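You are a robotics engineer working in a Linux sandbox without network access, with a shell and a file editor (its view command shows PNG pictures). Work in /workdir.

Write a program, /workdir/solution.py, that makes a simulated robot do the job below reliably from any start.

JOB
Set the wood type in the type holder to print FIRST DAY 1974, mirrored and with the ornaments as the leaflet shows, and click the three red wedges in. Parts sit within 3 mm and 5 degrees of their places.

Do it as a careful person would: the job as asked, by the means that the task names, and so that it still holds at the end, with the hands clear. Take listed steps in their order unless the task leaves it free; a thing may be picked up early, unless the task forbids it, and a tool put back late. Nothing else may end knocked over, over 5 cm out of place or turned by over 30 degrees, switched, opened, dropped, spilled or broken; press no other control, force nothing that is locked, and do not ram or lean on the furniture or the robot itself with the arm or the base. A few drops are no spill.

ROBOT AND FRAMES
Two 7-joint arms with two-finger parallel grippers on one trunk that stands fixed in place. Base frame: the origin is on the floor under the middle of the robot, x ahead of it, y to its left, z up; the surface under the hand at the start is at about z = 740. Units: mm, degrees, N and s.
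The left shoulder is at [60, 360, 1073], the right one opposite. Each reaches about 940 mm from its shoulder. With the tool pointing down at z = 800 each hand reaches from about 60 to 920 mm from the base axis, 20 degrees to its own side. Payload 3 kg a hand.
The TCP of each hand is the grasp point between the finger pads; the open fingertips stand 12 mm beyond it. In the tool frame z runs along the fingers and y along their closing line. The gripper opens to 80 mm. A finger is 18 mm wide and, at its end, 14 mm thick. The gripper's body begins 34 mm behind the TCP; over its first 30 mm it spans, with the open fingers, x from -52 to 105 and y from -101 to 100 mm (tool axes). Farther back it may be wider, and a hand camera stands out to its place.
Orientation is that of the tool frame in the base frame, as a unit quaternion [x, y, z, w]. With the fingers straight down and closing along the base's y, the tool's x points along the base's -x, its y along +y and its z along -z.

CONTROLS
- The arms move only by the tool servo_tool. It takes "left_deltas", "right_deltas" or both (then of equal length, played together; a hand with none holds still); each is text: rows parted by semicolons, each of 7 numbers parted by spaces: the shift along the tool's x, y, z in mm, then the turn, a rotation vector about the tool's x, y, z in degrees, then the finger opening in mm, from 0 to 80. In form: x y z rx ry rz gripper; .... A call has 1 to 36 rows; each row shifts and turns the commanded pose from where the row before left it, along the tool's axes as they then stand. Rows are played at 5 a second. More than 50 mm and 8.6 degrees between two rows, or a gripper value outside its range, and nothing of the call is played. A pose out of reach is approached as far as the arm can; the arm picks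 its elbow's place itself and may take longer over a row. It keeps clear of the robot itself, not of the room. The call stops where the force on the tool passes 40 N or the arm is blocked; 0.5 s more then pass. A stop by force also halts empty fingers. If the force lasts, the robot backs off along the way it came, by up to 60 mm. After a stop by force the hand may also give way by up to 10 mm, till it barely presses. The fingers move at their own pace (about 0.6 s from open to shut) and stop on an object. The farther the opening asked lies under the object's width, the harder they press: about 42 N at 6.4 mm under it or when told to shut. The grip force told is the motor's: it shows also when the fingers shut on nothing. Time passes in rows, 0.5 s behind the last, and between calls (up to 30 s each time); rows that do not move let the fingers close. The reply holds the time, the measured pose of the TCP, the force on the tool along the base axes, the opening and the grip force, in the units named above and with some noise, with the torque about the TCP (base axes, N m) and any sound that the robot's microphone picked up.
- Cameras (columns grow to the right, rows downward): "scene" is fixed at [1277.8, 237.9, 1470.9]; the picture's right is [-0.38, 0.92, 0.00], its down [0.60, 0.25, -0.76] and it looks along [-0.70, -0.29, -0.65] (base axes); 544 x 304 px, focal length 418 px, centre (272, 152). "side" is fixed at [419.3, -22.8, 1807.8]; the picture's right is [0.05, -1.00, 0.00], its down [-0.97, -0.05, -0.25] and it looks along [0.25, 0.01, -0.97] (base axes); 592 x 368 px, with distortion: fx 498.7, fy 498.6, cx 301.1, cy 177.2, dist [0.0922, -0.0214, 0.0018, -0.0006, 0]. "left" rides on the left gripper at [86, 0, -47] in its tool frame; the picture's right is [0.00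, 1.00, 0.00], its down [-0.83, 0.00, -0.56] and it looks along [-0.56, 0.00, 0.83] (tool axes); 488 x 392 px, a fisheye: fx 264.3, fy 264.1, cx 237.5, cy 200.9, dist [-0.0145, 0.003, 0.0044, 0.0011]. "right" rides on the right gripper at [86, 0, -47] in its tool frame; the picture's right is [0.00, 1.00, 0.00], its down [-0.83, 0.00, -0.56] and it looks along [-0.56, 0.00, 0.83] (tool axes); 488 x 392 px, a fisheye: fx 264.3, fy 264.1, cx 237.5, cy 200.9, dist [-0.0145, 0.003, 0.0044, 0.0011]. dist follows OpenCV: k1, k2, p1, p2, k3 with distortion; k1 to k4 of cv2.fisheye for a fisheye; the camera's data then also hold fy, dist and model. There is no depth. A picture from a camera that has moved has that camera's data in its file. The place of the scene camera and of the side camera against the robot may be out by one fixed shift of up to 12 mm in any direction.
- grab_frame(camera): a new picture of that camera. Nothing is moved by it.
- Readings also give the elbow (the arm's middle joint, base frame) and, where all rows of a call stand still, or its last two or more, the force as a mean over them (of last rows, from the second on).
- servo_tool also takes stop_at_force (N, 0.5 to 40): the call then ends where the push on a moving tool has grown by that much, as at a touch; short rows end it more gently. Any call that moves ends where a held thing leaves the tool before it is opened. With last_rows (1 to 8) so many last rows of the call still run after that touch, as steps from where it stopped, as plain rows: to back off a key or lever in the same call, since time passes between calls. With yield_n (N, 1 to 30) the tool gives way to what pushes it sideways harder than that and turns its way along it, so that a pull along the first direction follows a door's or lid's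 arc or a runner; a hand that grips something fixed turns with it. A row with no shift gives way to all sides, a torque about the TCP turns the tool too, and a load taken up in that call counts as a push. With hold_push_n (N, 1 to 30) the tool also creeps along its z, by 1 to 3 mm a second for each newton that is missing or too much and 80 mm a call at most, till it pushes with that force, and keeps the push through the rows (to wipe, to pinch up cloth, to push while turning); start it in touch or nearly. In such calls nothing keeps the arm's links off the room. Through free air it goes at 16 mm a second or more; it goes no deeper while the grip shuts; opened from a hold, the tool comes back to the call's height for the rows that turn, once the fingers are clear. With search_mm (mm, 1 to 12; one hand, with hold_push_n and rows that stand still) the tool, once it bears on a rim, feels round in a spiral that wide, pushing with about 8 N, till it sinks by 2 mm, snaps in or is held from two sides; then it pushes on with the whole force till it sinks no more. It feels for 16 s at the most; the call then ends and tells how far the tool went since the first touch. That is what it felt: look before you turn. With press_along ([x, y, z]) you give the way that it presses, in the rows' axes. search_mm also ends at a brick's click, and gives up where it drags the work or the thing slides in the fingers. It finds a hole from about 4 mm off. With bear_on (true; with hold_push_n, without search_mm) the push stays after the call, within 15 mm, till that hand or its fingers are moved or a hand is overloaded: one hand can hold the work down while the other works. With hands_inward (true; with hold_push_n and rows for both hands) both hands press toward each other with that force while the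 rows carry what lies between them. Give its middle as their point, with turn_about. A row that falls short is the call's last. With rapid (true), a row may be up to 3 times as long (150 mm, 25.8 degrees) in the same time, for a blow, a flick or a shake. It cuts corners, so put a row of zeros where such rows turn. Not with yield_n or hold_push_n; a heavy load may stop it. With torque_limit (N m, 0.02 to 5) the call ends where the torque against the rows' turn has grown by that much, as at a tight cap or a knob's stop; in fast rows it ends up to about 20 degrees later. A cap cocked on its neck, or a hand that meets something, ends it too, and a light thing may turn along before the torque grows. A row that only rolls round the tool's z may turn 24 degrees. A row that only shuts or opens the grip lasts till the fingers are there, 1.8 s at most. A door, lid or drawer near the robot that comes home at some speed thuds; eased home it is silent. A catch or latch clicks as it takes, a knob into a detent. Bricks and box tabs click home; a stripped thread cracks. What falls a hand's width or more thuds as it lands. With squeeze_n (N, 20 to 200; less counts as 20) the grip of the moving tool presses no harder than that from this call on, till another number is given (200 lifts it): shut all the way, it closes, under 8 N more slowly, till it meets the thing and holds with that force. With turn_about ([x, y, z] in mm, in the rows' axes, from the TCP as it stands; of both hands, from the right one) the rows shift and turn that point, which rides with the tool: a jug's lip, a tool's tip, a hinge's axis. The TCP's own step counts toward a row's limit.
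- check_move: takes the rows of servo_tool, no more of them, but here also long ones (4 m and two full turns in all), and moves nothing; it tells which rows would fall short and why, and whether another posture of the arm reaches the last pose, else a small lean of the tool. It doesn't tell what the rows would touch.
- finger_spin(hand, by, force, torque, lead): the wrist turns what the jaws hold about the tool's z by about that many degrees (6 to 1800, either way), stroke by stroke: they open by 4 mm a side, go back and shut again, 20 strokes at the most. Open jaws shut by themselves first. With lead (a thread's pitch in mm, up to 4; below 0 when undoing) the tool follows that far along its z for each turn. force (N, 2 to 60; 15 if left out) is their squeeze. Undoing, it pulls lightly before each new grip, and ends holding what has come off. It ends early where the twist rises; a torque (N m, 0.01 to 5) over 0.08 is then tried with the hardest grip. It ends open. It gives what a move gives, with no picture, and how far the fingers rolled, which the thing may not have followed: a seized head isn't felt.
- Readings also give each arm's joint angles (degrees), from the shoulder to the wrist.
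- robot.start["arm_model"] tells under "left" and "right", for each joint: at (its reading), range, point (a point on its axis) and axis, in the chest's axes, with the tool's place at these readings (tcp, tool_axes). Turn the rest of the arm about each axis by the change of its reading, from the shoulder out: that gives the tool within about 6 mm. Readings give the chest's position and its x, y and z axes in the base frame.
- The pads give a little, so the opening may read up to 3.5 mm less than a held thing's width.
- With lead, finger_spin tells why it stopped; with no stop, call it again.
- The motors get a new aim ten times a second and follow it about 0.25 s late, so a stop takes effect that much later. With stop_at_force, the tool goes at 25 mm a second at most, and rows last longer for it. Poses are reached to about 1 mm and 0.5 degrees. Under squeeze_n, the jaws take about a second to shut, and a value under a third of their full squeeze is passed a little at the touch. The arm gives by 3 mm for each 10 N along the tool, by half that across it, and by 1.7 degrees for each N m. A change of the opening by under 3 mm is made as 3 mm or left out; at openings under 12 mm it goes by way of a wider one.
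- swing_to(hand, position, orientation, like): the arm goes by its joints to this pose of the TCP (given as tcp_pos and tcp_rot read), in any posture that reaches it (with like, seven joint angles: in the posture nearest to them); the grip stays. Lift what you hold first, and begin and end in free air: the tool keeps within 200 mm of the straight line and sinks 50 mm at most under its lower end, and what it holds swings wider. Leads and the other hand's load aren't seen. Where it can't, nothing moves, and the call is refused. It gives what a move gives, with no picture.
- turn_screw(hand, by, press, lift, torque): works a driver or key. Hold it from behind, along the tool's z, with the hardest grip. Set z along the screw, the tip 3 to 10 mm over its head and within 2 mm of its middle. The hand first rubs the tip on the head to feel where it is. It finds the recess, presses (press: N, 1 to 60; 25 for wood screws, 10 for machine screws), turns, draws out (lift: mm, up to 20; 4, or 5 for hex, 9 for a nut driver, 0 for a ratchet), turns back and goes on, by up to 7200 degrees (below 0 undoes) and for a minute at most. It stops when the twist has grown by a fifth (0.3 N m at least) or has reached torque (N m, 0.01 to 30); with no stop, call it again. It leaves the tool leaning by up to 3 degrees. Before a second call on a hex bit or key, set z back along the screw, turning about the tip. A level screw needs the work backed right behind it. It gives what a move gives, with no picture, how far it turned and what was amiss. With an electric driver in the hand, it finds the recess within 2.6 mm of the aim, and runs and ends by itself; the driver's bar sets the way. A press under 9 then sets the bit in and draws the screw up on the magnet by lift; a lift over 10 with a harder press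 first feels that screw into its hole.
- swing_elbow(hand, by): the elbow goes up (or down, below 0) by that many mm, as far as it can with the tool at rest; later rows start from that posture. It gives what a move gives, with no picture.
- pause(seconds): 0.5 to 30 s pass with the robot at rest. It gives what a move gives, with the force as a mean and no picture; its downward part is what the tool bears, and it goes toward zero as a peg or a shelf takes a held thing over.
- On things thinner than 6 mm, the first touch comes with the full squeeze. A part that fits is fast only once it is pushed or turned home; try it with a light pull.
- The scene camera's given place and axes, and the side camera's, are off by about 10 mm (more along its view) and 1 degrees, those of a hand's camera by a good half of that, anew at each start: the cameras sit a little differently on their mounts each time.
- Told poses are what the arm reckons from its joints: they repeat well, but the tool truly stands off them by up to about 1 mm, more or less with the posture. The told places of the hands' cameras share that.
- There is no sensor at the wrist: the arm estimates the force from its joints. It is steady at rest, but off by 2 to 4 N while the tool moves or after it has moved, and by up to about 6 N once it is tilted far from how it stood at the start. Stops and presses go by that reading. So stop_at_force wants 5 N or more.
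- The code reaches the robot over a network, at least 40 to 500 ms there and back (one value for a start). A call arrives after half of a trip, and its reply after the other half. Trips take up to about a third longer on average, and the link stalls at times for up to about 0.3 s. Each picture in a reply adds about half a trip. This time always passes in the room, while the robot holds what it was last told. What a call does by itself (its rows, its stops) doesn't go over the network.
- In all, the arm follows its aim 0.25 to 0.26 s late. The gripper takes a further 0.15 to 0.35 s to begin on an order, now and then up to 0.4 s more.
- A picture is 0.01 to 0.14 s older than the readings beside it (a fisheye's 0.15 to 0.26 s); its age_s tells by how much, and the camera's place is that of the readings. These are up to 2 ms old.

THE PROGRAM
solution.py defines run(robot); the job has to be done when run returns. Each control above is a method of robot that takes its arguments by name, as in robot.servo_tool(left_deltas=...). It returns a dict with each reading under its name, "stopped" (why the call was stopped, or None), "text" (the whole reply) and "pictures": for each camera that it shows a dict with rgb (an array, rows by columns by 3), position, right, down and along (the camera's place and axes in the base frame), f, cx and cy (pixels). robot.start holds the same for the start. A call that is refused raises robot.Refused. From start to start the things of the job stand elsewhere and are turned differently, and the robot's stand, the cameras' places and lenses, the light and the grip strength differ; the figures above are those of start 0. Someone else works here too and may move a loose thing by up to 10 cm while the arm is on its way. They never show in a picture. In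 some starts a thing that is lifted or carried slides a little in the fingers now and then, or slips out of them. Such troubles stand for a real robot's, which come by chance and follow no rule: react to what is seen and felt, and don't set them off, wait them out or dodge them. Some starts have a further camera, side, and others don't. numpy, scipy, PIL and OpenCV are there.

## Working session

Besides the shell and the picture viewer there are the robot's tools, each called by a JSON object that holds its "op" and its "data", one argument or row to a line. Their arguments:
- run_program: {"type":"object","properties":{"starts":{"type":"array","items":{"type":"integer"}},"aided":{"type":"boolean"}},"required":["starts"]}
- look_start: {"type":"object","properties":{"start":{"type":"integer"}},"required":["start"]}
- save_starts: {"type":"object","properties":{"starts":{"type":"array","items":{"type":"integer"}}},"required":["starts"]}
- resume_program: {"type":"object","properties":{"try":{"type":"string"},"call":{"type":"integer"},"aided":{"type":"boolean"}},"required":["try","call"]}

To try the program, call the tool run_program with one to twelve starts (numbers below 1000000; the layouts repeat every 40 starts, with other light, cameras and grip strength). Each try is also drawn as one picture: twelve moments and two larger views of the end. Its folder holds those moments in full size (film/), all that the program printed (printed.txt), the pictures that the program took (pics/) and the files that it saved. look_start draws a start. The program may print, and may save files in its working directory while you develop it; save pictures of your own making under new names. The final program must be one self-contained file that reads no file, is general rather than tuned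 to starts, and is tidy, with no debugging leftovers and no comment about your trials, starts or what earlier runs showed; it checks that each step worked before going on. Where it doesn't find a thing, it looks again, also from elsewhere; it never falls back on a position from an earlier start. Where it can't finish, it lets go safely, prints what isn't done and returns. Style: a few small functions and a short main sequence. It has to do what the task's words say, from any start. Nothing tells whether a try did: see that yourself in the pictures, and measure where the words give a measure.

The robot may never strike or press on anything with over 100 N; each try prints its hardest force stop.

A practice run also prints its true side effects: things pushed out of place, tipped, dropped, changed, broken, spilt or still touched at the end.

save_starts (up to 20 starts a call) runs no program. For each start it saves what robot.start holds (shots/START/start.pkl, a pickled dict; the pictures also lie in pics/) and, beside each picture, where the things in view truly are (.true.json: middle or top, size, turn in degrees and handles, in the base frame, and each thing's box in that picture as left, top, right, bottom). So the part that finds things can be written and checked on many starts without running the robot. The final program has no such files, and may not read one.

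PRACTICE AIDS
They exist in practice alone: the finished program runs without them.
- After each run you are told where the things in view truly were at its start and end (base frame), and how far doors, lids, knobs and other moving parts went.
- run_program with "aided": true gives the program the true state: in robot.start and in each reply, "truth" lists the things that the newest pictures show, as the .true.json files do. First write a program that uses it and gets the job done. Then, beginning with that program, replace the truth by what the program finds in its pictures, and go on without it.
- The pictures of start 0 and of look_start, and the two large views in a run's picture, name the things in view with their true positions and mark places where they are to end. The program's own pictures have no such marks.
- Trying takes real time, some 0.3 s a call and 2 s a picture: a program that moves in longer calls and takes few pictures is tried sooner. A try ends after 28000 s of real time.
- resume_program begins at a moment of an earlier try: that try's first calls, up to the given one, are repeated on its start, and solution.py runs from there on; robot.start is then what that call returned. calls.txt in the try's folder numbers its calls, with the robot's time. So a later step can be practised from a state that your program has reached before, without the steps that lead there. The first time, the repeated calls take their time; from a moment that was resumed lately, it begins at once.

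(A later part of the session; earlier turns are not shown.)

View /workdir/view/ends.png

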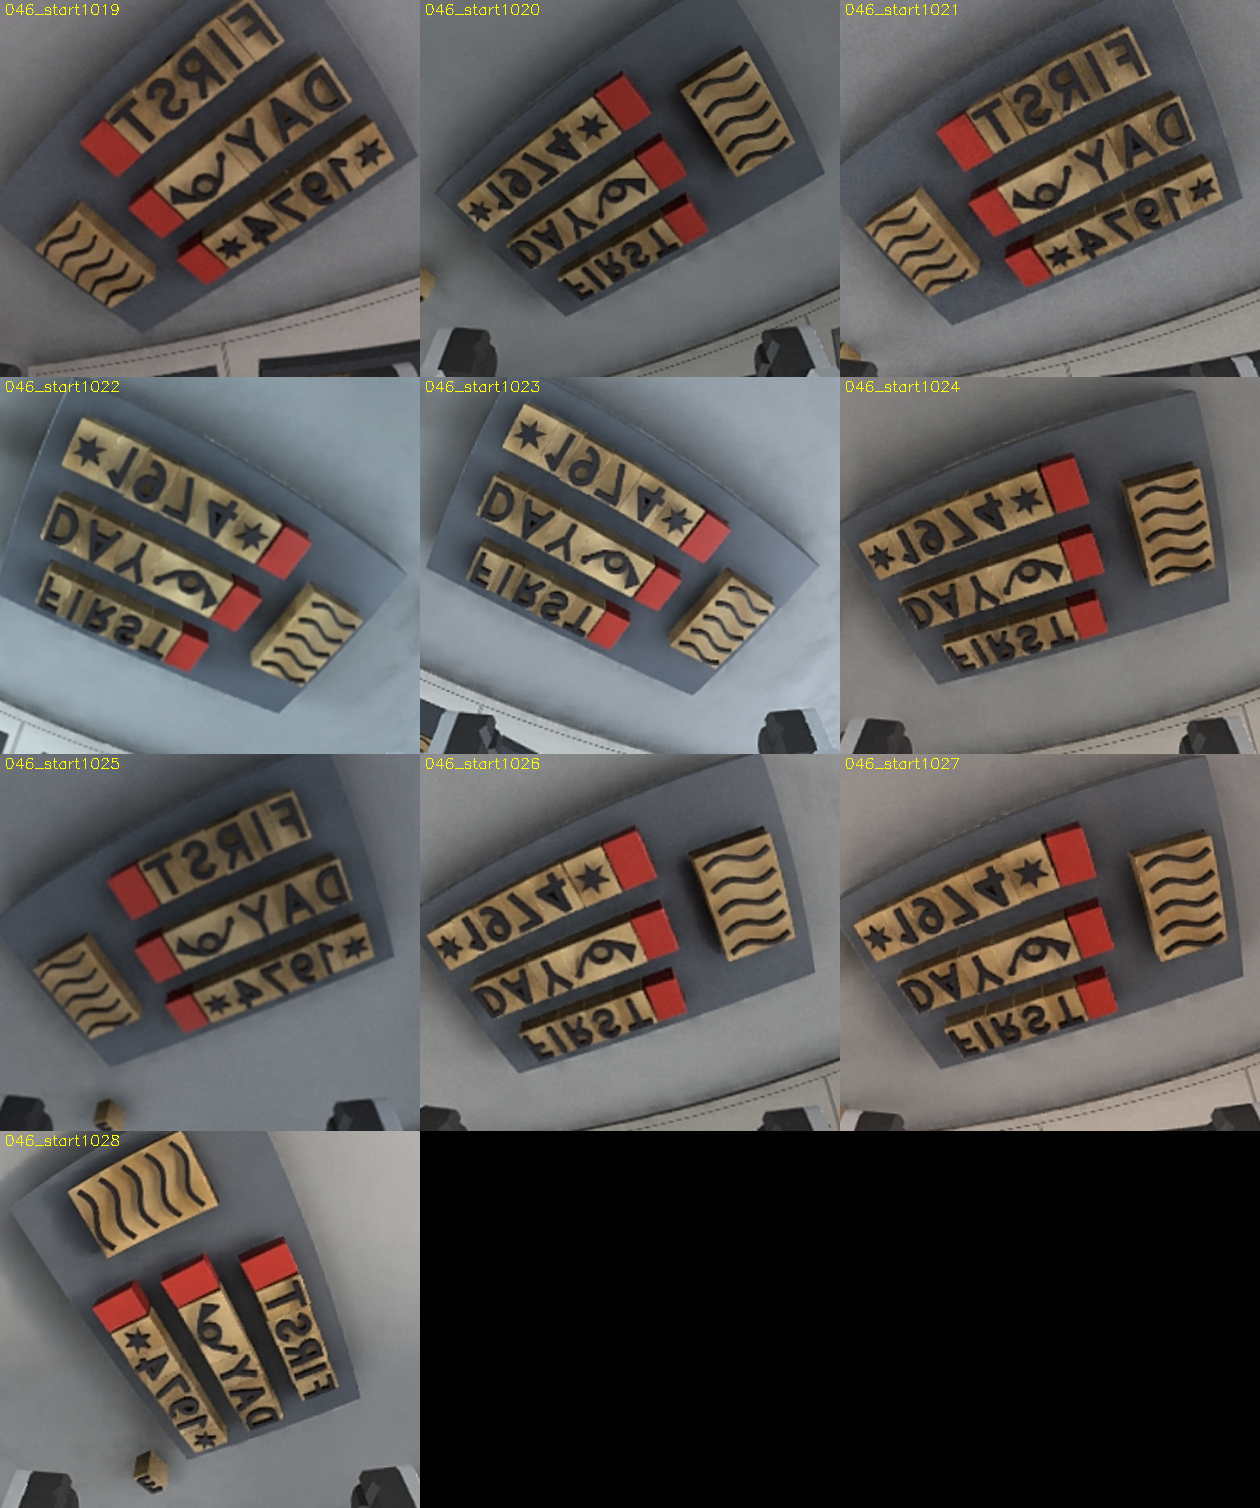

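View /workdir/runs/046_start1026/film.png

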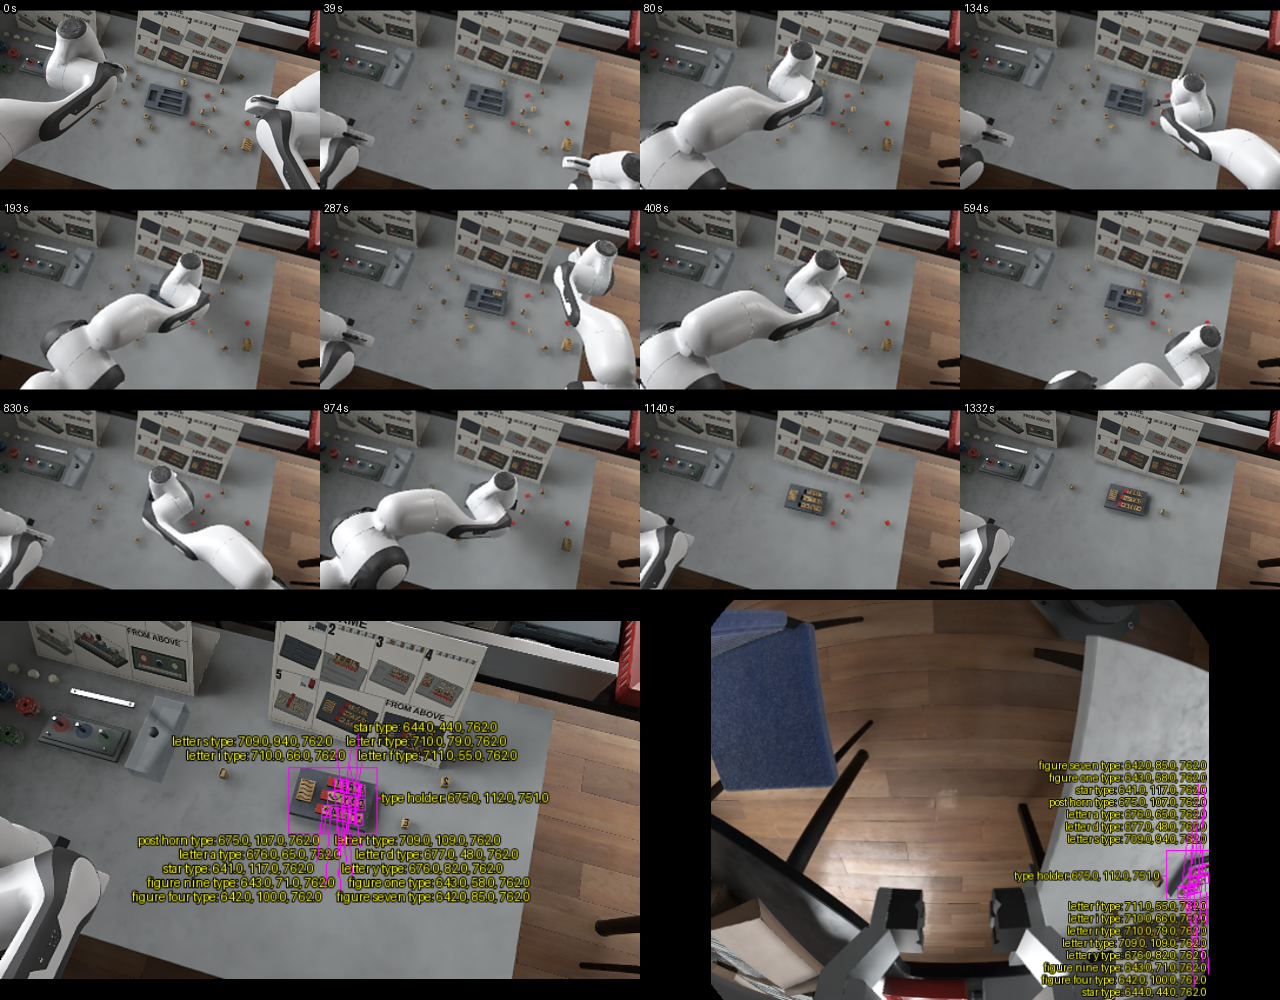

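```bash
cd /workdir; sed -n 420,900p solution.py
```

```text
            misfit, at = refined(sightings, part.kind, at, freedoms, probe)
    return Part(part.kind, at, misfit, part.seated)


# ---------------------------------------------------------------- finding the leaflets and the holder


def sheet_pose(x, y, yaw):
    """A leaflet's frame: y along its foot, z up the sheet, x out of its back."""
    return upright(x, y, TABLE, yaw) @ pose(turn=(0, LEAN, 0)) @ pose((0, 0, 6))


def screened(view, points, leaflets):
    """Which of the points lie behind a leaflet in this view, or right on it."""
    hidden = np.zeros(points.shape[:-1], bool)
    for leaflet in leaflets:
        eye, ends = (apply(inverse(leaflet), at) + (8, 0, 0) for at in (view.eye, points))
        through = eye + (ends - eye) * (eye[0] / (eye[0] - ends[..., :1] + 1e-9))
        inside = (np.abs(through[..., 1]) < SHEET[0] / 2 + 4) & (np.abs(through[..., 2] - SHEET[1] / 2) < SHEET[1] / 2)
        hidden |= inside & (eye[0] * ends[..., 0] < 0)
    return hidden


def contrast(image, valid, reach):
    """The brightness against that of the surroundings, 0 where nothing is seen."""
    level, valid = np.log(np.float32(image) + 12), np.float32(valid)
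    around = cv2.GaussianBlur(level * valid, (0, 0), reach) / (cv2.GaussianBlur(valid, (0, 0), reach) + 1e-6)
    return (level - around) * valid


def mosaic(views, points, reach, leaflets=()):
    """The contrast on a plane of points, from all views together."""
    total, count = 0.0, 0.3
    for view in views:
        valid = (view.sample(view.clear, points) > 0.9) & ~screened(view, points, leaflets)
        total, count = total + contrast(view.sample(view.grey, points), valid, reach), count + valid
    return np.float32(total / count)


def best_match(image, template):
    """The highest correlation, and the row and column of the template's corner there."""
    scores = cv2.matchTemplate(image + grain(image.shape), template, cv2.TM_CCOEFF_NORMED)
    _, score, _, (column, row) = cv2.minMaxLoc(scores)
    return score, row, column


def grain(shape):
    """A fine chequer that keeps blank areas from matching anything."""
    return np.float32(np.indices(shape).sum(axis=0) % 2) * 0.1


def find_leaflet(views, pictures, xs=(650, 1100), ys=(-700, 900)):
    """The pose of the leaflet with these pictures that stands within the given bounds, or None."""
    across, up = np.arange(-SHEET[0] / 2, SHEET[0] / 2 + 1, 5), np.arange(0, SHEET[1] - 40, 5)
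    drawn = np.full((len(across), len(up)), 180, np.uint8)
    for text, grey in zip(pictures, (50, 110)):
        quads = [np.int32((quad - (across[0], 0))[:, ::-1] * 16 / 5) for quad in numbers(text)]
        cv2.fillPoly(drawn, quads, grey, shift=4)
    template = contrast(cv2.GaussianBlur(drawn, (0, 0), 0.8), drawn > 0, 8)
    line, tries = np.arange(*ys, 5), []
    for x in np.arange(*xs, 10):
        score, row, _ = best_match(mosaic(views, apply(sheet_pose(x, 0, 0), grid(0, line, up)), 8), template)
        tries.append((score, x, line[row] - across[0]))

    def mismatch(place):
        return -best_match(mosaic(views, apply(sheet_pose(*place), grid(0, across, up)), 8), template)[0]

    start = np.array([*max(tries)[1:], 0.0])
    steps = np.vstack([start, start + np.diag([6, 6, 2])])
    found = minimize(mismatch, start, method="Nelder-Mead", options=dict(initial_simplex=steps, xatol=0.3, fatol=1e-3))
    return sheet_pose(*found.x) if found.fun < -0.5 else None


def search_holder(views, leaflets, middle=(650, 100), reach=(400, 650), filling=()):
    """Rough poses of the holder with these parts in it, round the given middle: the best for each way round."""
    xs, ys = (np.arange(m - r, m + r, 3.0) for m, r in zip(middle, reach))
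    image, tries = mosaic(views, grid(xs, ys, RIM), 7, leaflets), []
    shapes = [(rectangle(*OUTLINE), 80)] + [(rectangle(*pocket), 35) for pocket in POCKETS]
    shapes += [(part.corners[:4], 130) for part in filling]
    for yaw in range(0, 360, 6):
        drawn = np.full((73, 73), 130, np.uint8)
        for corners, grey in shapes:
            corners = apply(upright(108, 108, 0, yaw), corners)
            cv2.fillConvexPoly(drawn, np.int32(corners[:, 1::-1] * 16 / 3), grey, shift=4)
        tries.append((*best_match(image, contrast(cv2.GaussianBlur(drawn, (0, 0), 0.8), drawn > 0, 7)), yaw))
    bests = [max(tries), max(other for other in tries if abs(wrapped(other[3] - max(tries)[3])) > 90)]
    return [upright(xs[row + 36], ys[column + 36], RIM, yaw) for score, row, column, yaw in bests if score > 0.35]


@lru_cache(None)
def rim_points():
    """Points on the holder's top edges, the way along each edge, the way onto the top, and which edge a pocket."""
    rows = []
    for number, box in enumerate([OUTLINE] + POCKETS):
        corners = rectangle(*box, EDGE)
        for start, end in zip(corners, np.roll(corners, -1, axis=0)):
            along, length = unit(end - start), np.linalg.norm(end - start)
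            onto = np.cross(along, (0, 0, 1 if number else -1))
            places = np.linspace(4, length - 4, max(5, round(length / 5)))
            rows += [(start + along * place, along, onto, number > 0) for place in places]
    return [np.array(column) for column in zip(*rows)]


def uncovered(view, parts, margin=3):
    """1 where the view shows neither the hand nor one of the parts, nor is within so many pixels of them."""
    usable = view.clear.copy()
    for part in parts:
        cv2.fillConvexPoly(usable, cv2.convexHull(np.int32(view.project(part.corners))), 0)
    return cv2.erode(usable, np.ones((2 * margin + 1,) * 2))


def rim_in_view(view, holder, reach, usable):
    """The rim points that can be seen, the pixels where their edges are, the edges' normals and their strengths."""
    points, along, onto, pocket = rim_points()
    pixels = view.project(apply(holder, points))
    tangents = unit(view.project(apply(holder, points + along / 10)) - pixels)
    normals = tangents[:, ::-1] * (1, -1)
    normals *= np.sign(np.sum(normals * (view.project(apply(holder, points + onto / 10)) - pixels), axis=1))[:, None]
    steps = np.arange(-reach - 2, reach + 2.01, 0.25)
    lines = np.float32(pixels[:, None] + steps[:, None] * normals[:, None])
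    profiles = np.mean([cv2.remap(view.grey, lines + np.float32(k * tangents[:, None]), None, cv2.INTER_LINEAR)
                        for k in range(-2, 3)], axis=0)
    slopes = gaussian_filter1d((profiles / (profiles.max(axis=1, keepdims=True) + 5)) ** 1.6, 2.5, axis=1, order=1)
    slopes[~pocket] = np.abs(slopes[~pocket])
    peak = slopes[:, 7:-7].argmax(axis=1) + 7
    before, top, after = (slopes[np.arange(len(peak)), peak + k] for k in (-1, 0, 1))
    offsets = steps[peak] + np.clip((before - after) / np.minimum(before - 2 * top + after, -1e-9) / 8, -0.25, 0.25)
    strength = np.clip(top / 0.03, 0, 1) * (np.abs(offsets) < reach)
    side = np.sum(unit(points - apply(inverse(holder), view.eye)) * onto, axis=1)
    edge_on = ~pocket & (side > 0) & (side < 0.15)
    seen = (cv2.remap(usable, np.float32(pixels[None]), None, cv2.INTER_LINEAR)[0] > 0.9) & ~edge_on
    return points[seen], (pixels + offsets[:, None] * normals)[seen], normals[seen], strength[seen], pocket[seen]


def fit_holder(view, guess, parts, trust, reaches=(10, 8, 6, 4, 3, 2, 2)):
    """The holder's pose as its edges show it in this view, and the share of its edges that fit it.

    The parts hide some of the edges; trust tells how firmly the holder is taken to lie on the table.
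    """
    usable, holder, share = uncovered(view, parts), guess, 0.0
    for reach in reaches:
        points, pixels, normals, strength, pocket = rim_in_view(view, holder, reach, usable)
        if len(points) < 30:
            return guess, 0.0
        weights = strength * np.where(pocket, 1, 0.5)

        def distances(step):
            at = holder @ pose(step[:3], step[3:6])
            return np.sum((view.project(apply(at, points)) - pixels) * normals, axis=1) - step[6] * pocket

        def errors(step):
            at, scale = holder @ pose(step[:3], step[3:6]), reach / 5
            misses = distances(step) * weights
            robust = np.sign(misses) * scale * np.sqrt(np.log1p((misses / scale) ** 2))
            level = np.r_[at[2, 3] - RIM, at[2, :2] * 400] * trust * (1 if reach < 5 else 10)
            return np.r_[robust, level, step[:6] / 100, step[6] * 2]

        step = least_squares(errors, np.zeros(7), max_nfev=12).x
        share = float(np.average((np.abs(distances(step)) < 0.9) & (strength > 0.3), weights=1 + 2 * pocket))
        holder = holder @ pose(step[:3], step[3:6])
    return holder, share


def solve_mount(camera, views, holders):
    """The mount under which the holder lies still on the table in all views, that holder, and each view's miss."""
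    corners = rectangle(*OUTLINE)
    seen = [apply(inverse(view.pose) @ holder, corners) for view, holder in zip(views, holders)]

    def misses(values):
        mount = camera.mount @ pose(values[:3], values[3:6])
        wanted = apply(upright(*values[6:8], RIM, values[8]), corners)
        return np.array([apply(view.told @ mount, points) - wanted for view, points in zip(views, seen)])

    def errors(values):
        return np.r_[misses(values).ravel(), values[:3] / 20, values[3:6]]

    found = least_squares(errors, np.r_[np.zeros(6), holders[-1][:2, 3], yaw_of(holders[-1])], loss="soft_l1").x
    mount = camera.mount @ pose(found[:3], found[3:6])
    return mount, upright(*found[6:8], RIM, found[8]), np.abs(misses(found)).max(axis=(1, 2))


# ---------------------------------------------------------------- finding the parts


def slant(view, points):
    """How many degrees from straight down the view looks at the points."""
    return np.degrees(np.arccos(unit(view.eye - points)[..., 2]))


def coloured_spots(views, leaflets, known=(), level=TABLE):
    """Places on a level where all views that can tell show a small wooden or red thing that isn't known."""
    points = grid(np.arange(250, 1050, 2), np.arange(-600, 750, 2), level + 13)
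    least = np.full(points.shape[:2], np.inf, np.float32)
    disc = cv2.getStructuringElement(cv2.MORPH_ELLIPSE, (37, 37))
    for view in views:
        valid = (view.sample(view.clear, points) > 0.9) & (slant(view, points) < 62) & ~screened(view, points, leaflets)
        colour = view.sample(np.maximum(view.wood, view.red), points)
        colour -= 2 * cv2.morphologyEx(cv2.GaussianBlur(colour, (0, 0), 2), cv2.MORPH_OPEN, disc)
        colour *= valid * view.sample(uncovered(view, known), points)
        light = cv2.GaussianBlur(view.sample(view.grey, points), (0, 0), 15)
        share = cv2.GaussianBlur(colour, (0, 0), 3) / (light + 20)
        least = np.where(cv2.erode(np.uint8(valid), np.ones((7, 7))) > 0, np.minimum(least, share), least)
    least[np.isinf(least)] = 0
    peaks = (least == cv2.dilate(least, np.ones((15, 15)))) & (least > 0.05)
    return points[peaks][np.argsort(-least[peaks])]


def likely_parts(view, spot, others, kinds, level, fallen):
    """Parts of these kinds round the spot that look like what the view shows there, the likeliest first."""
    tries, height = [], level + BODY / 2
    image = view.colour_of(kinds[0]) * uncovered(view, [part for part in others if part.middle[2] + 5 > level], 0)
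    for kind in kinds:
        slack = 0.75 * radius_of(kind)
        patch = Patch(view, np.r_[spot[:2], height], radius_of(kind) + slack)
        colour, cut = patch.read(image), round(slack * patch.scale)
        yaws = range(0, 180 if kind in SAME_BOTH_WAYS and not fallen else 360, 15)
        for rest, yaw in product(rests(kind)[:None if fallen else 1], yaws):
            at = upright(*spot[:2], level, yaw) @ rest
            score, row, column = best_match(colour, patch.draw(kind, at).sum(axis=0)[cut:-cut, cut:-cut])
            rays = patch.points[tuple(patch.size // 2 + np.array([[row - cut, 0], [column - cut, 0]]))] - view.eye
            there, here = rays * (height - view.eye[2]) / rays[:, 2:]
            tries.append(Part(kind, shifted(at, there - here), -score, seated=TABLE + 5 < level < RIM - 5))
    return sorted(tries, key=lambda part: part.misfit)


def recognise(views, spot, others, level=TABLE, fallen=None):
    """The standing part that fits best at a spot, with the misfits of the kinds that come close.

    If fallen names a kind, it is the best fitting part of that kind instead, however it rests.
    """
    near = grid(spot[0] + np.arange(-6, 7, 3), spot[1] + np.arange(-6, 7, 3), level + BODY / 2)
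    red = views[0].sample(views[0].red, near).mean() > views[0].sample(views[0].wood, near).mean()
    kinds, chosen = [fallen] if fallen else [kind for kind in KINDS if (kind == "wedge") == red], []
    for view in views[:None if fallen else 1]:
        wanted = len(chosen) + (4 if fallen else 5)
        for part in likely_parts(view, spot, others, kinds, level, fallen):
            if len(chosen) < wanted and not any(alike(part, other, 40) for other in chosen):
                chosen.append(part)
    fits = sorted((fit_part(views, part, others) for part in chosen), key=lambda part: part.misfit)
    fits[0].rivals = {part.kind: part.misfit for part in fits[::-1]}
    return fits[0]


def leaning(views, part, others):
    """The part as it fits the views best if it may lean any way."""
    starts = [part.pose]
    if 0.12 < part.misfit < 0.5:
        sightings = [sighting for view in views if (sighting := Sighting(view, part, others, 8)).seen > 0.3]
        turns = Rotation.random(1200, random_state=0).as_rotvec(degrees=True)
        starts += sorted((nudged(part.pose, np.r_[0, 0, 0, turn]) for turn in turns),
                         key=lambda at: sum(np.sum(s.errors(part.kind, at) ** 2) for s in sightings))[:8]
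    best = best_part(fit_part(views, Part(part.kind, at, seated=part.seated), others, FREE, 3) for at in starts)
    return best if best.misfit < 0.75 * part.misfit else part


def alike(part, other, degrees):
    """Whether two parts are of one kind and turned alike."""
    turns = [angle_between(other.pose, at) for at in same_looking(part.kind, part.pose)]
    return part.kind == other.kind and min(turns) < degrees


def same_looking(kind, at):
    return [at, at @ upright(0, 0, 0, 180)] if kind in SAME_BOTH_WAYS else [at]


def best_views(views, spot, leaflets, number=2):
    """The views that show a spot largest."""
    square = np.add(spot, rectangle(0, 0, 24, 24))
    good = [view for view in views if view.shows(square) and not screened(view, (square + spot) / 2, leaflets).any()]
    return sorted(good, key=lambda view: np.linalg.norm(view.eye - spot) ** 2 / (view.eye[2] - spot[2]))[:number]


# ---------------------------------------------------------------- the hands

DOWN = pose(turn=(0, 180, 0))
TIP = 12.0
TRAVEL = TABLE + 70
SQUEEZE = 25


class Setback(Exception):
    """A step has not worked, and has to be planned anew."""


class GiveUp(Exception):
    """The job can't be finished."""


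def pointing(position, heading=0.0, pitch=0.0, roll=0.0):
    """A tool pose with the fingers down, or pitched forward and rolled leftward, and the camera behind them."""
    return upright(*position, heading) @ pose(turn=(roll, 0, 0)) @ pose(turn=(0, -pitch, 0)) @ DOWN


def at_height(tool, z):
    return shifted(tool, (0, 0, z - tool[2, 3]))


def above(tool):
    """The pose drawn back along the fingers to the height at which the hand travels."""
    return tool @ pose((0, 0, min(TRAVEL - tool[2, 3], 80) / min(tool[2, 2], -0.5))) if tool[2, 3] < TRAVEL else tool


def hand_boxes(opening):
    """Middles and half sizes of the boxes that fingers, body, camera and wrist fill, in the tool's frame."""
    tips, knuckles = opening / 2 + 14, opening / 2 + 27
    boxes = [((-9, -tips, -10), (9, tips, TIP)), ((-11, -knuckles, -34), (11, knuckles, -8)),
             ((-24, -101, -70), (24, 101, -34)), ((-33, -101, -140), (33, 101, -64)),
             ((0, -22, -100), (105, 22, -33)), ((-52, -20, -100), (0, 20, -46)), ((-55, -55, -330), (55, 55, -100))]
    low, high = np.array(boxes, float).transpose(1, 0, 2)
    return (low + high) / 2, (high - low) / 2


def lowest(tool, opening):
    """The height of the hand's lowest corner."""
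    middles, halves = hand_boxes(opening)
    return float((apply(tool, middles)[:, 2] - halves @ np.abs(tool[2, :3])).min())


def clearance(tool, opening, obstacles):
    """How far the hand is from the table and from the nearest obstacle point; below 0 where they overlap."""
    middles, halves = hand_boxes(opening)
    points = (obstacles - tool[:3, 3]) @ tool[:3, :3]
    points = points[(np.abs(points[:, :2]) < 125).all(axis=1)]
    gaps = np.abs(points[:, None] - middles) - halves
    distances = np.linalg.norm(np.maximum(gaps, 0), axis=2) + np.minimum(gaps.max(axis=2), 0)
    return min(distances.min(initial=100), lowest(tool, opening) - TABLE)


class Hand:
    """One arm with its gripper and its camera."""

    def __init__(self, robot, name):
        self.robot, self.name, self.reading = robot, name, robot.start
        self.side = 1 if name == "left" else -1
        self.shoulder = np.array([60, 360 * self.side, 1073])
        self.park = pointing((350, 500 * self.side, 980))
        self.opening, self.held, self.misses, self.clicks = 80.0, None, 0, 0
        self.mount = self.balance = None

    @property
    def tool(self):
        tool = pose(self.reading[f"{self.name}_tcp_pos"])
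        tool[:3, :3] = Rotation.from_quat(self.reading[f"{self.name}_tcp_rot"]).as_matrix()
        return tool

    @property
    def width(self):
        return self.reading[f"{self.name}_grip_width"]

    def look(self):
        picture = self.robot.grab_frame(camera=self.name)["pictures"][self.name]
        view = View(picture, self, self.tool, self.width)
        return view

    def wrist_middle(self, tool):
        """The heading that the tool has at this place with the wrist in the middle of its range."""
        return np.degrees(np.arctan2(*(tool[:3, 3] - self.shoulder)[1::-1])) - 45 * self.side

    def heading(self, tool):
        middle = self.wrist_middle(tool)
        return middle + wrapped(np.degrees(np.arctan2(-tool[0, 1], tool[1, 1])) - middle)

    def leeway(self, tool):
        """How much stretch or turn of the wrist is left at this pose; below 0 it is out of reach."""
        along = tool[:3, 2]
        back = self.shoulder - (tool[:3, 3] - 207 * along)
        stretch = np.linalg.norm(back - 88 * unit(back - along * (back @ along)))
        return min(718 - stretch, 156 - abs(self.heading(tool) - self.wrist_middle(tool)), tool[1, 3] * self.side + 290)

    def raise_elbow(self):
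        """Swings the elbow back up if it has drifted to the side, where it shortens the reach."""
        wrist, elbow = apply(self.tool, (0, 0, -207)), self.reading[f"{self.name}_elbow"]
        if abs(unit(np.cross(wrist - self.shoulder, elbow - self.shoulder))[2]) > 0.55:
            with suppress(self.robot.Refused):
                self.reading = self.robot.swing_elbow(hand=self.name, by=250)

    @property
    def twisted(self):
        """Whether the shoulder has wound round toward the end of its range."""
        return abs(self.reading[f"{self.name}_joint angles"][0]) > 100

    def untwist(self):
        """Brings the arm back to a posture like its first one, with the tool where it is."""
        position, orientation = (self.reading[f"{self.name}_tcp_{what}"] for what in ("pos", "rot"))
        with suppress(self.robot.Refused):
            self.reading = self.robot.swing_to(hand=self.name, position=position, orientation=orientation,
                                               like=self.robot.start[f"{self.name}_joint angles"])

    def line(self, start, end, step=45.0):
        """Poses from start to end, a row apart, that turn the way the wrist can."""
        first, last = (np.r_[at[:3, 3], self.heading(at), turn_of(upright(0, 0, 0, -self.heading(at)) @ at @ DOWN)]
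                       for at in (start, end))
        count = int(max(np.linalg.norm((last - first)[:3]) / step, np.linalg.norm((last - first)[3:]) / 8)) + 1
        return [upright(*at[:4]) @ pose(turn=at[4:]) @ DOWN for at in np.linspace(first, last, count + 1)[1:]]

    def rows(self, poses):
        steps = [inverse(a) @ b for a, b in zip(poses, poses[1:])]
        return [" ".join(f"{value:.3f}" for value in (*step[:3, 3], *turn_of(step), self.opening)) for step in steps]

    def can_follow(self, poses):
        rows = self.rows([self.tool, *poses[::-1][::len(poses) // 36 + 1][::-1]])
        try:
            verdict = self.robot.check_move(**{f"{self.name}_deltas": "; ".join(rows)})["text"]
            return "short" not in verdict
        except self.robot.Refused:
            return False

    def play(self, poses, rest=1, **options):
        """Moves through the poses; gives why it was stopped, or None."""
        rows = self.rows([self.tool, *poses] + [poses[-1]] * rest)
        for first in range(0, len(rows), 36):
            deltas = {f"{self.name}_deltas": "; ".join(rows[first:first + 36])}
            try:
                self.reading = self.robot.servo_tool(**deltas, squeeze_n=SQUEEZE, **options)
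            except self.robot.Refused as refusal:
                raise Setback(f"a move was refused: {refusal}") from refusal
            self.clicks += "snap" in self.reading["text"] or "click" in self.reading["text"]
            if self.held and self.width < 5:
                raise Setback(f"the {self.held.kind} has slipped out of the fingers")
            if self.reading["stopped"]:
                return self.reading["stopped"]
        return None

    def move(self, target, step=45.0, **options):
        return self.play(self.line(self.tool, target, step), **options)

    def shift(self, vector, step=45.0, **options):
        return self.move(shifted(self.tool, vector), step, **options)

    def off(self, target):
        """How far the tool is from a pose, with a degree counted as half a mm."""
        miss = inverse(target) @ self.tool
        return max(np.linalg.norm(miss[:3, 3]), np.linalg.norm(turn_of(miss)) / 2)

    def settle(self, target, across=0.4, along=0.7):
        """Comes to the target again and again from one side, which cancels the joints' sticking."""
        for _ in range(6):
            miss = np.abs(apply(inverse(target), self.tool[:3, 3]))
            if miss[1] < across and max(miss[0], miss[2]) < along:
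                return
            aside = shifted(target, (3, 3, 3))
            self.play([*self.line(self.tool, aside), aside, target], rest=2)

    def lower(self, z, step, force):
        """Goes straight down to this height; tells whether it got there without touching anything."""
        return not self.move(at_height(self.tool, z), step, stop_at_force=force)

    def rise(self):
        self.move(at_height(self.tool, TRAVEL), step=15, rest=0)

    def grips(self):
        """Whether something is still between the fingers once they have had time to shut."""
        self.reading = self.robot.pause(seconds=1)
        return self.width > 5

    def set_fingers(self, opening):
        self.opening = min(opening, 80.0)
        self.play([self.tool], rest=2)


# ---------------------------------------------------------------- what is where


def box_points(at, low, high, spacing):
    """Points that fill a box."""
    axes = [np.linspace(a, b, int((b - a) / spacing) + 2) if b > a else a for a, b in zip(low, high)]
    return apply(at, grid(*axes).reshape(-1, 3))


@lru_cache(None)
def holder_points():
    """Points on the holder's top, on its pockets' rims and on their floors."""
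    points = box_points(np.eye(4), (-88, -56, 0), (88, 56, 0), 7)
    for pocket in POCKETS:
        points[(np.abs(points[:, :2] - pocket[:2]) < np.array(pocket[2:]) / 2).all(axis=1), 2] = FLOOR - RIM
    return np.vstack([points, rim_points()[0] * (1, 1, 0)])


def leaflet_points(leaflet, with_kit):
    """Points on a leaflet and the sides of its stand, and on the room that a kit takes up before it."""
    half, foot = SHEET[0] / 2, upright(*leaflet[:2, 3], TABLE, yaw_of(leaflet))
```

```bash
cd /workdir; sed -n 900,1370p solution.py
```

```text
    half, foot = SHEET[0] / 2, upright(*leaflet[:2, 3], TABLE, yaw_of(leaflet))
    points = [box_points(leaflet, (0, -half, -6), (0, half, SHEET[1]), 8)]
    for side in (-140, 140):
        behind = box_points(foot, (0, side, 0), (170, side, 250), 15)
        points.append(behind[apply(inverse(leaflet), behind)[:, 0] > 0])
    if with_kit:
        points.append(box_points(foot, (-238, -220, 50), (0, 0, 50), 12))
        points.append(box_points(foot, (-150, -196, 78), (-120, 0, 78), 12))
    return np.vstack(points)


class Scene:
    """All that is known about the table: leaflets, holder, loose parts, and the parts set into the holder."""

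    def __init__(self, robot):
        self.hands = [Hand(robot, "left"), Hand(robot, "right")]
        self.leaflets, self.fixtures = [], np.zeros((0, 3))
        self.holder, self.area = None, None
        self.loose, self.set, self.lost = [], [], None

    @property
    def seated(self):
        return [Part(part.kind, self.holder @ part.pose, seated=True) for part in self.set]

    @property
    def known(self):
        return self.loose + self.seated

    def over_holder(self, spot, margin=0.0):
        return bool(np.all(np.abs(apply(inverse(self.holder), spot)[:2]) < np.array(OUTLINE[2:]) / 2 + margin))

    def in_area(self, spot, margin):
        return cv2.pointPolygonTest(self.area, (float(spot[0]), float(spot[1])), True) > -margin

    def in_kit(self, spot):
        """Whether a spot lies among the things of the neighbouring kit."""
        return any(spot[0] > leaflet[0, 3] - 280 and spot[1] > leaflet[1, 3] - 190 for leaflet in self.leaflets[1:])

    def obstacles(self, without=None):
        points = [self.fixtures, apply(self.holder, holder_points())]
        for part in self.known:
            if part is not without:
                width, depth = KINDS[part.kind][:2]
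                points.append(box_points(part.pose, (-width / 2, -depth / 2, 0), (width / 2, depth / 2, FACE), 8))
        return np.vstack(points)


def route(scene, hand, start, end):
    """Poses that lead above the parts and round the leaflets from start to end, or None."""
    start_up, end_up = (at_height(at, max(at[2, 3], TRAVEL)) for at in (start, end))
    room = min(6.0, *(clearance(at, hand.opening, scene.fixtures) - 1 for at in (start, start_up, end_up, end)))
    leeway = min(0.0, *(hand.leeway(at) - 2 for at in (start, start_up, end_up, end)))
    exits = [(0, 0, 0), (-60, 0, 0), (-130, 0, 0), (-110, 70, 0), (-110, -70, 0), (-220, 0, 40)]
    for out, into in sorted(product(exits, exits), key=lambda pair: np.abs(pair).sum()):
        corners = [start, start_up, shifted(start_up, out), shifted(end_up, into), end_up, end]
        legs = [(a, b) for a, b in zip(corners, corners[1:]) if not np.allclose(a, b)]
        if all(at[0, 3] > 330 and hand.leeway(at) >= leeway and clearance(at, hand.opening, scene.fixtures) >= room
               for a, b in legs for at in hand.line(a, b, 15)):
            return [at for a, b in legs for at in hand.line(a, b, 30 if hand.held else 45)] or [end]
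    return None


def park(scene, hands):
    for hand in hands:
        if hand.off(hand.park) > 30:
            hand.play(route(scene, hand, hand.tool, hand.park) or hand.line(hand.tool, hand.park))


def make_way(scene, hand):
    """Parks the other hand, and gives this one a posture in which it has its full reach."""
    park(scene, [other for other in scene.hands if other is not hand])
    if hand.twisted and not hand.held:
        park(scene, [hand])
        hand.untwist()
    hand.raise_elbow()


def travel(scene, hand, target):
    """Takes the hand to the target, with the other one out of the way; draws back to try again if it falls short."""
    for _ in range(2):
        make_way(scene, hand)
        poses = route(scene, hand, hand.tool, target)
        if poses is None:
            raise Setback("there is no free way")
        if stopped := hand.play(poses, rest=2):
            raise Setback(stopped)
        if hand.off(target) < 6:
            return
        hand.shift(150 * unit((hand.shoulder - hand.tool[:3, 3]) * (1, 1, 0)), step=30)
    raise Setback("the arm falls short")


def locate_leaflets(scene, views):
    """Finds the job's leaflet, and that of the neighbouring kit if one stands to its left."""
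    own = find_leaflet(views, LEAFLETS[0])
    if own is not None:
        x, y = own[:2, 3]
        other = find_leaflet(views, LEAFLETS[1], (x - 50, x + 60), (y + 200, y + 1200))
        scene.leaflets = [own] if other is None else [own, other]
        scene.fixtures = np.vstack([leaflet_points(leaflet, leaflet is other) for leaflet in scene.leaflets])


def possible(scene, hand, tool):
    return hand.leeway(tool) > 0 and clearance(tool, 80, scene.fixtures) > 20


def look_from(scene, hand, targets):
    """Views from those of the targets that the hand can get to."""
    views = []
    for target in targets:
        while hand.leeway(target) < 20 and apart(target[:3, 3], hand.shoulder) > 650:
            target = shifted(target, 10 * unit((hand.shoulder - target[:3, 3]) * (1, 1, 0)))
        if possible(scene, hand, target):
            with suppress(Setback):
                travel(scene, hand, target)
            views.append(hand.look())
    return views


def survey(scene, offset=0):
    """Views of the whole table from both hands."""
    views = []
    for hand, lanes in zip(scene.hands, ((450, 290, 130), (-310, -140, 30))):
        places = [(x + offset, y - offset, 910) for n, y in enumerate(lanes) for x in (470, 615, 760)[::(-1) ** n]]
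        hand.opening = 80.0
        views += look_from(scene, hand, [pointing(place) for place in places])
    return views


def sight_holder(scene, view, filling=(), trust=0.5):
    """The holder's pose in this view, where it was or where it has been moved to, and the share of it that fits."""
    def fit(guess, **options):
        parts = [Part(part.kind, guess @ part.pose) for part in filling]
        return fit_holder(view, guess, parts + [carried(view.camera)] if view.camera.held else parts, trust, **options)

    fits = [fit(scene.holder, reaches=(5, 4, 3, 2, 2))]
    if fits[0][1] < 0.78:
        roughs = search_holder([view], scene.leaflets, scene.holder[:2, 3], (240, 240), filling)
        fits += [fit(guess) for guess in [scene.holder, *roughs]]
    return max(fits, key=lambda found: found[1])


def locate_holder(scene, view, added=()):
    """Measures the holder in this view, with these parts added to the set ones; tells whether it was seen."""
    holder, share = sight_holder(scene, view, [*scene.set, *added])
    if share >= 0.7:
        scene.holder = holder
    return share >= 0.7


def measure_holder(scene, hand, tool, added=()):
    """Measures the holder from just past a pose in which the tool is to work there; gives that view."""
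    close = [at_height(tool @ pose((-ahead, 0, 0)), TRAVEL + up) for ahead, up in ((46, 0), (23, 30), (0, 70))]
    close = [at for at in close if hand.leeway(at) > 0 and clearance(at, hand.opening, scene.fixtures) > 4]
    wide = [shifted(holder_lookout(scene, hand, turn, 0), (0, 0, 60)) for turn in (0, 60, -60, 30)]
    for target in close[:1] + [at for at in wide if possible(scene, hand, at)]:
        travel(scene, hand, target)
        if locate_holder(scene, view := hand.look(), added):
            return view
    raise Setback("the holder can't be seen")


def carried(hand):
    return Part(hand.held.kind, hand.tool @ hand.held.pose)


def withdrawn(scene, hand, target):
    """The target, drawn back toward the shoulder as far as reach and room ask."""
    for _ in range(40):
        if hand.leeway(target) < 20 or not possible(scene, hand, target):
            target = shifted(target, 10 * unit((hand.shoulder - target[:3, 3]) * (1, 1, 0)))
    return target


def holder_lookout(scene, hand, turn, aside):
    """A pose from which the hand sees the whole holder, turned and set aside as asked."""
    heading = np.degrees(np.arctan2(*(scene.holder[:3, 3] - hand.shoulder)[1::-1])) + turn
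    return withdrawn(scene, hand, pointing(apply(upright(*scene.holder[:3, 3], heading), (-25, aside, 125)), heading))


def calibrate(scene, hand):
    """Finds how the camera really sits on the hand, from views of the holder from several sides."""
    views, holders = [], []
    for turn, aside in [(-85, 0), (-40, 55), (0, -55), (40, 55), (85, 0), (60, -40), (0, 40), (-60, -40)] * 2:
        for view in look_from(scene, hand, [holder_lookout(scene, hand, turn, aside)]):
            holder, share = sight_holder(scene, view, trust=0.01)
            shown = view.sample(view.clear, apply(holder, rim_points()[0])[None]).mean()
            if share > 0.85 and shown > 0.75:
                views, holders = views + [view], holders + [holder]
                scene.holder = upright(*holder[:2, 3], RIM, yaw_of(holder))
        while len(views) >= 5:
            mount, holder, misses = solve_mount(hand, views, holders)
            if misses.max() < 2.5:
                hand.mount, scene.holder = mount, holder
                return
            views, holders = views[1:], holders[1:]
    raise Setback("the holder can't be measured")


def note(scene, part, sure=False):
    """Adds a part to the loose ones if it fits well and isn't among them yet; tells whether it did."""
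    part.sure = sure
    new = part.misfit < GOOD_FIT and not scene.in_kit(part.middle) and all(
        np.linalg.norm(part.middle - other.middle) > 9 for other in scene.known)
    scene.loose += [part] * new
    return new


def note_new_parts(scene, views):
    """Adds the parts that stand on the table in these views and that aren't known yet."""
    def unknown(spot):
        near = any(apart(spot, part.middle) < radius_of(part.kind) for part in scene.loose)
        return not (near or scene.over_holder(spot, 10) or scene.in_kit(spot))

    spots = coloured_spots(views, scene.leaflets)
    for spot in spots:
        sources = best_views(views, spot, scene.leaflets)
        if unknown(spot) and sources:
            others = [Part("R", upright(*at[:2], TABLE, 0)) for at in spots if apart(at, spot) > 30 and unknown(at)]
            note(scene, recognise(sources, spot, others + scene.known))


def views_round(scene, spot, height, number):
    """Views of a spot from several sides, with the hand that gets nearest to it."""
    hand, views = min(scene.hands, key=lambda hand: apart(hand.shoulder, spot)), []
    hand.opening, bearing = 80.0, np.degrees(np.arctan2(*(spot - hand.shoulder)[1::-1]))
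    for turn in (0, -100 * hand.side, 80 * hand.side, 180, -50 * hand.side, 40 * hand.side):
        heading = bearing + turn
        target = pointing(apply(upright(*spot[:2], TABLE, heading), (86 - height / 1.6, 0, height)), heading)
        near = withdrawn(scene, hand, target)
        if len(views) < number and (apart(near[:3, 3], target[:3, 3]) < 110 or not views):
            views += look_from(scene, hand, [near])
    return views


def next_in_row(scene, views):
    """The part that is to be set next, as it fits these views best if it stands in its place or just short of it."""
    place = places()[len(scene.set)]
    starts = [scene.holder @ place.pose @ pose((-short, 0, 0)) for short in (0, 2.5, 5, 7.5)]
    return best_part(fit_part(views, Part(place.kind, at, seated=True), scene.known) for at in starts)


def examine(scene, spot, kind):
    """Looks at a spot from close by, and notes the part that stands there, or else a fallen one of this kind."""
    scene.loose = [part for part in scene.loose if apart(part.middle, spot) > 12]
    views = best_views(views_round(scene, spot, 90, 3), spot, scene.leaflets, 3)
    levels = [FLOOR, RIM, FLOOR + FACE] * scene.over_holder(spot, 8) + [TABLE] * (not scene.over_holder(spot, -8))
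    if views:
        fits = [recognise(views, spot, scene.known, level, kind) for level in levels]
        fits.append(recognise(views, spot, scene.known) if TABLE in levels else next_in_row(scene, views))
        best = best_part(fits)
        note(scene, leaning(views, best, scene.known), sure=True)


def strays(scene, views):
    """The spots where these views show a part that isn't known."""
    known = scene.known + [carried(hand) for hand in scene.hands if hand.held]
    return [spot for level in (TABLE, RIM) for spot in coloured_spots(views, scene.leaflets, known, level)
            if scene.over_holder(spot) == (level == RIM) and scene.in_area(spot, 150) and not scene.in_kit(spot)]


def note_neighbours(scene, view, near):
    """Adds the parts that have come to stand near a spot since it was last seen; tells whether there are any."""
    spots = [spot for spot in strays(scene, [view]) if apart(spot, near) < 70 and not scene.over_holder(spot, 10)]
    return any([note(scene, recognise([view], spot, scene.known)) for spot in spots])


def suspects(scene, kind):
    """Spots where a missing part may be, the likeliest first; looks over the table again as they run out."""
    if scene.lost is not None:
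        near, scene.lost = scene.lost, None
        views = views_round(scene, near, 170, 2)
        if apart(near, scene.holder[:3, 3]) < 200:
            any(locate_holder(scene, view) for view in views)
        for sources in ([views], [[view] for view in views], [views]):
            spots = [spot for some in sources for spot in strays(scene, some) if apart(spot, near) < 220]
            yield from sorted(spots, key=lambda spot: apart(spot, near))[:2]
        yield near
    for offset in (None, 40, -40, 0):
        if offset is not None:
            scene.loose = []
            note_new_parts(scene, views := survey(scene, offset))
            yield from strays(scene, views)[:6]
        doubtful = [part for part in scene.loose if not part.sure]
        doubtful.sort(key=lambda part: part.rivals.get(kind, 0.35) - 2 * part.misfit)
        yield from [part.middle for part in doubtful[:2 if offset is None else 5]]


def find(scene, kind):
    """The loose part of this kind to use next; first searches till there are as many as the open places ask for."""
    def found():
        return [part for part in scene.loose if part.kind == kind]

    spots, needed = suspects(scene, kind), sum(place.kind == kind for place in places()[len(scene.set):])
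    while len(found()) < needed:
        spot = next(spots, None)
        if spot is None:
            raise GiveUp(f"a {kind} can't be found")
        if len(found()) < needed and not any(part.sure and apart(part.middle, spot) < 15 for part in scene.loose):
            examine(scene, spot, kind)
    scene.lost = None
    return min(found(), key=lambda part: (not scene.over_holder(part.middle), not part.sure, part.misfit))


def look_round(scene):
    """Finds the leaflets, the holder and the parts, and calibrates the cameras on the way."""
    overview = []
    for hand, y in zip(scene.hands, (380, -100)):
        overview += look_from(scene, hand, [pointing((450, y, 1000), pitch=25)])
    locate_leaflets(scene, overview)
    for offset in (0, 40, -40):
        views = survey(scene, offset)
        if roughs := search_holder(views, scene.leaflets):
            scene.holder = roughs[0]
            break
    else:
        raise Setback("the holder can't be found")
    for hand in scene.hands[::-1]:
        calibrate(scene, hand)
    locate_leaflets(scene, overview + views[2::3])
    note_new_parts(scene, views)
    scene.area = cv2.convexHull(np.float32([part.middle[:2] for part in scene.loose] + [scene.holder[:2, 3]]))
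    return True


# ---------------------------------------------------------------- planning


@lru_cache(None)
def places():
    """Kind and pose in the holder's frame of all the type, in the leaflet's order, and of the three wedges."""
    result = []
    for (x, y, length, _), line in zip(POCKETS, LINES):
        kinds = line if line == ["waves"] else line + ["wedge"]
        widths = np.array([KINDS[kind][0] for kind in kinds])
        widths += (length - widths.sum()) / len(kinds)
        middles = x + length / 2 - np.cumsum(widths) + widths / 2
        result += [Part(kind, pose((middle, y, FLOOR - RIM))) for kind, middle in zip(kinds, middles)]
    return sorted(result, key=lambda place: place.kind == "wedge")


def row_of(place):
    """The places that lie in one pocket with this one."""
    beside = [other for other in places() if other.pose[1, 3] == place.pose[1, 3] and other.kind != "waves"]
    return [place] if place.kind == "waves" else beside


def reach_along(part, direction):
    """How far a part's body reaches from its middle in this direction."""
    return float(np.abs(direction @ part.pose[:3, :3]) @ (*KINDS[part.kind][:2], BODY)) / 2


@dataclass(frozen=True)
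class Grip:
    """A way to hold a part: how the tool is turned, and where the fingertips are against the middle of its top."""
    heading: float
    pitch: float = 0.0
    roll: float = 0.0
    depth: float = 4.2
    ahead: float = 0.0
    aside: float = 0.0

    def tool(self, part):
        level = part.pose[:3, np.abs(part.pose[2, :3]).argmin() if not part.stands else 0]
        heading = np.degrees(np.arctan2(level[1], level[0])) + self.heading
        top = reach_along(part, np.array([0, 0, 1]))
        tips = apply(upright(*part.middle, heading), (self.ahead, self.aside, top - self.depth))
        return pointing(tips, heading, self.pitch, self.roll) @ pose((0, 0, -TIP))

    def hold(self, part):
        """The tool's pose in the part's frame once the fingers have shut."""
        return inverse(part.pose) @ self.tool(part) @ pose((0, -self.aside, 0))

    def opening(self, part):
        return min(opening_for(part.kind, self.hold(part)) + 2 * abs(self.aside), 80.0)

    def bite(self, part):
        """The area that the pads cover of the part's sides, on the side where it is less."""
        hold, size = self.hold(part), np.array([*KINDS[part.kind][:2], BODY])
        axis, steps = np.abs(hold[:3, 1]).argmax(), np.arange(-0.45, 0.5, 0.1)
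        sides = np.roll(grid((-0.5, 0.5), steps, steps), axis, axis=-1) * size + (0, 0, BODY / 2)
        x, _, z = np.moveaxis(apply(inverse(hold), sides), -1, 0)
        covered = np.clip(np.minimum(9 - np.abs(x), TIP - z) / 2 + 0.5, 0, 1)
        return covered.mean(axis=(1, 2)).min() * size.prod() / size[axis]

    def cost(self, part):
        return self.awkwardness + (80 / self.bite(part) if self.bite(part) > 24 else np.inf)

    @property
    def awkwardness(self):
        askew = abs(wrapped(self.heading, 90)) / 5 + abs(self.roll) / 3 * (1 + abs(self.aside) / 8)
        return askew + abs(self.pitch) / 8 + abs(self.aside) / 5 + abs(self.ahead) / 5


SQUARE_GRIPS = [Grip(heading, pitch, 0, depth, ahead) for heading, (pitch, ahead), depth in product(
    (0, 90, 180, 270), [(0, 0), (10, 0), (-10, 0), (-20, 0), (23, -3), (18, -3), (-45, 2), (-39, 2)], (7.5, 5, 2.5))]


def opening_for(kind, hold):
    """The opening that frees a part that is held like this."""
    return min(2 * reach_along(Part(kind, np.eye(4)), hold[:3, 1]) + 9, 80.0)


def margins(hand, tool, opening, obstacles):
    """The arm's leeway at a pose, and the hand's clearance there and on the way down to it."""
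    high = above(tool)
    leeway = min(hand.leeway(tool), hand.leeway(high))
    if leeway < -60:
        return leeway, 0.0
    return leeway, min(clearance(at, opening, obstacles) for at in (tool, (tool + high) / 2, high))


def strain(hand, tool, opening, obstacles):
    """A cost that grows as a pose gets tight; infinite where it can't be had."""
    leeway, room = margins(hand, tool, opening, obstacles)
    return np.inf if room < 1.5 or leeway < 0 else 10 / room + 20 / (leeway + 6)


def round_about(obstacles, spot):
    return obstacles[np.linalg.norm(obstacles - spot, axis=1) < 300]


def in_first_row(place):
    return place in places()[:len(LINES[0])]


def drop_at(scene, place, seat, opening):
    """How far above its seat the tool has to let go for the fingers to stay clear of the type before and beside it."""
    tips = apply(inverse(scene.holder @ place.pose) @ seat, grid((-9, 9), 0, (TIP - 6, TIP)))
    overhang = tips[..., 0].max() > KINDS[place.kind][0] / 2 - 0.5
    level = FACE if not in_first_row(place) else BODY if overhang else RIM - FLOOR
    return max(scene.holder[2, 3] + FLOOR - RIM + level + 1 - lowest(seat, opening), 1.8)


def best_seat(scene, hand, place, hold):
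    """The cost of setting a part, held like this, into its place, and the tool's pose with the part seated.

    Letters and stars lean back, so that they rock toward their neighbour as they land, not into the open pocket.
    """
    def cost(tool):
        drop, turn = drop_at(scene, place, tool, opening), hand.heading(tool) - hand.heading(hand.tool)
        return strain(hand, shifted(tool, (0, 0, drop)), opening, scene.fixtures) + drop + abs(turn) / 600

    opening, narrow = opening_for(place.kind, hold), KINDS[place.kind][0] < 20 and place.kind != "wedge"
    seats = same_looking(place.kind, place.pose @ pose(turn=(0, -4.5 * narrow, 0)))
    tools = [scene.holder @ seat @ hold for seat in seats]
    return min(((cost(tool), tool) for tool in tools), key=lambda option: option[0])


def settings(scene, place):
    """Cost, hand and grip of each way to set a part into this place; in the first row it is held off its middle."""
    off = (9.5 - KINDS[place.kind][0] / 2) * in_first_row(place)
    grips = [Grip(heading, pitch, 0, 3.6 if pitch else 4.2, ahead)
             for heading, pitch, ahead in product((0, 180), (0, 8, -8), {off, -off})]
    options = [(best_seat(scene, hand, place, grip.hold(place))[0] + 3 * grip.awkwardness, hand, grip)
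               for hand, grip in product(scene.hands, grips)]
    return [option for option in options if option[0] < np.inf]


def takings(options, part, obstacles):
    """Those of the options with which the part can be taken up, with that cost added, the easiest first."""
    costs = [(cost + strain(hand, grip.tool(part), grip.opening(part), obstacles), hand, grip)
             for cost, hand, grip in options if cost < np.inf]
    return sorted((option for option in costs if option[0] < np.inf), key=lambda option: option[0])


def landing(kind, hold):
    """The most upright rest that the hand can give a part held like this: cost, pose on touching, pose at rest."""
    opening = opening_for(kind, hold)
    for rest, lean in product(rests(kind), (0, 4, -4, 8, -8, 11, -11, 14, -14, 17, -17, 20, -20, 23, -23)):
        at = on_level(kind, pose(turn=lean * (rest @ hold)[:3, 1]) @ rest, TABLE)
```

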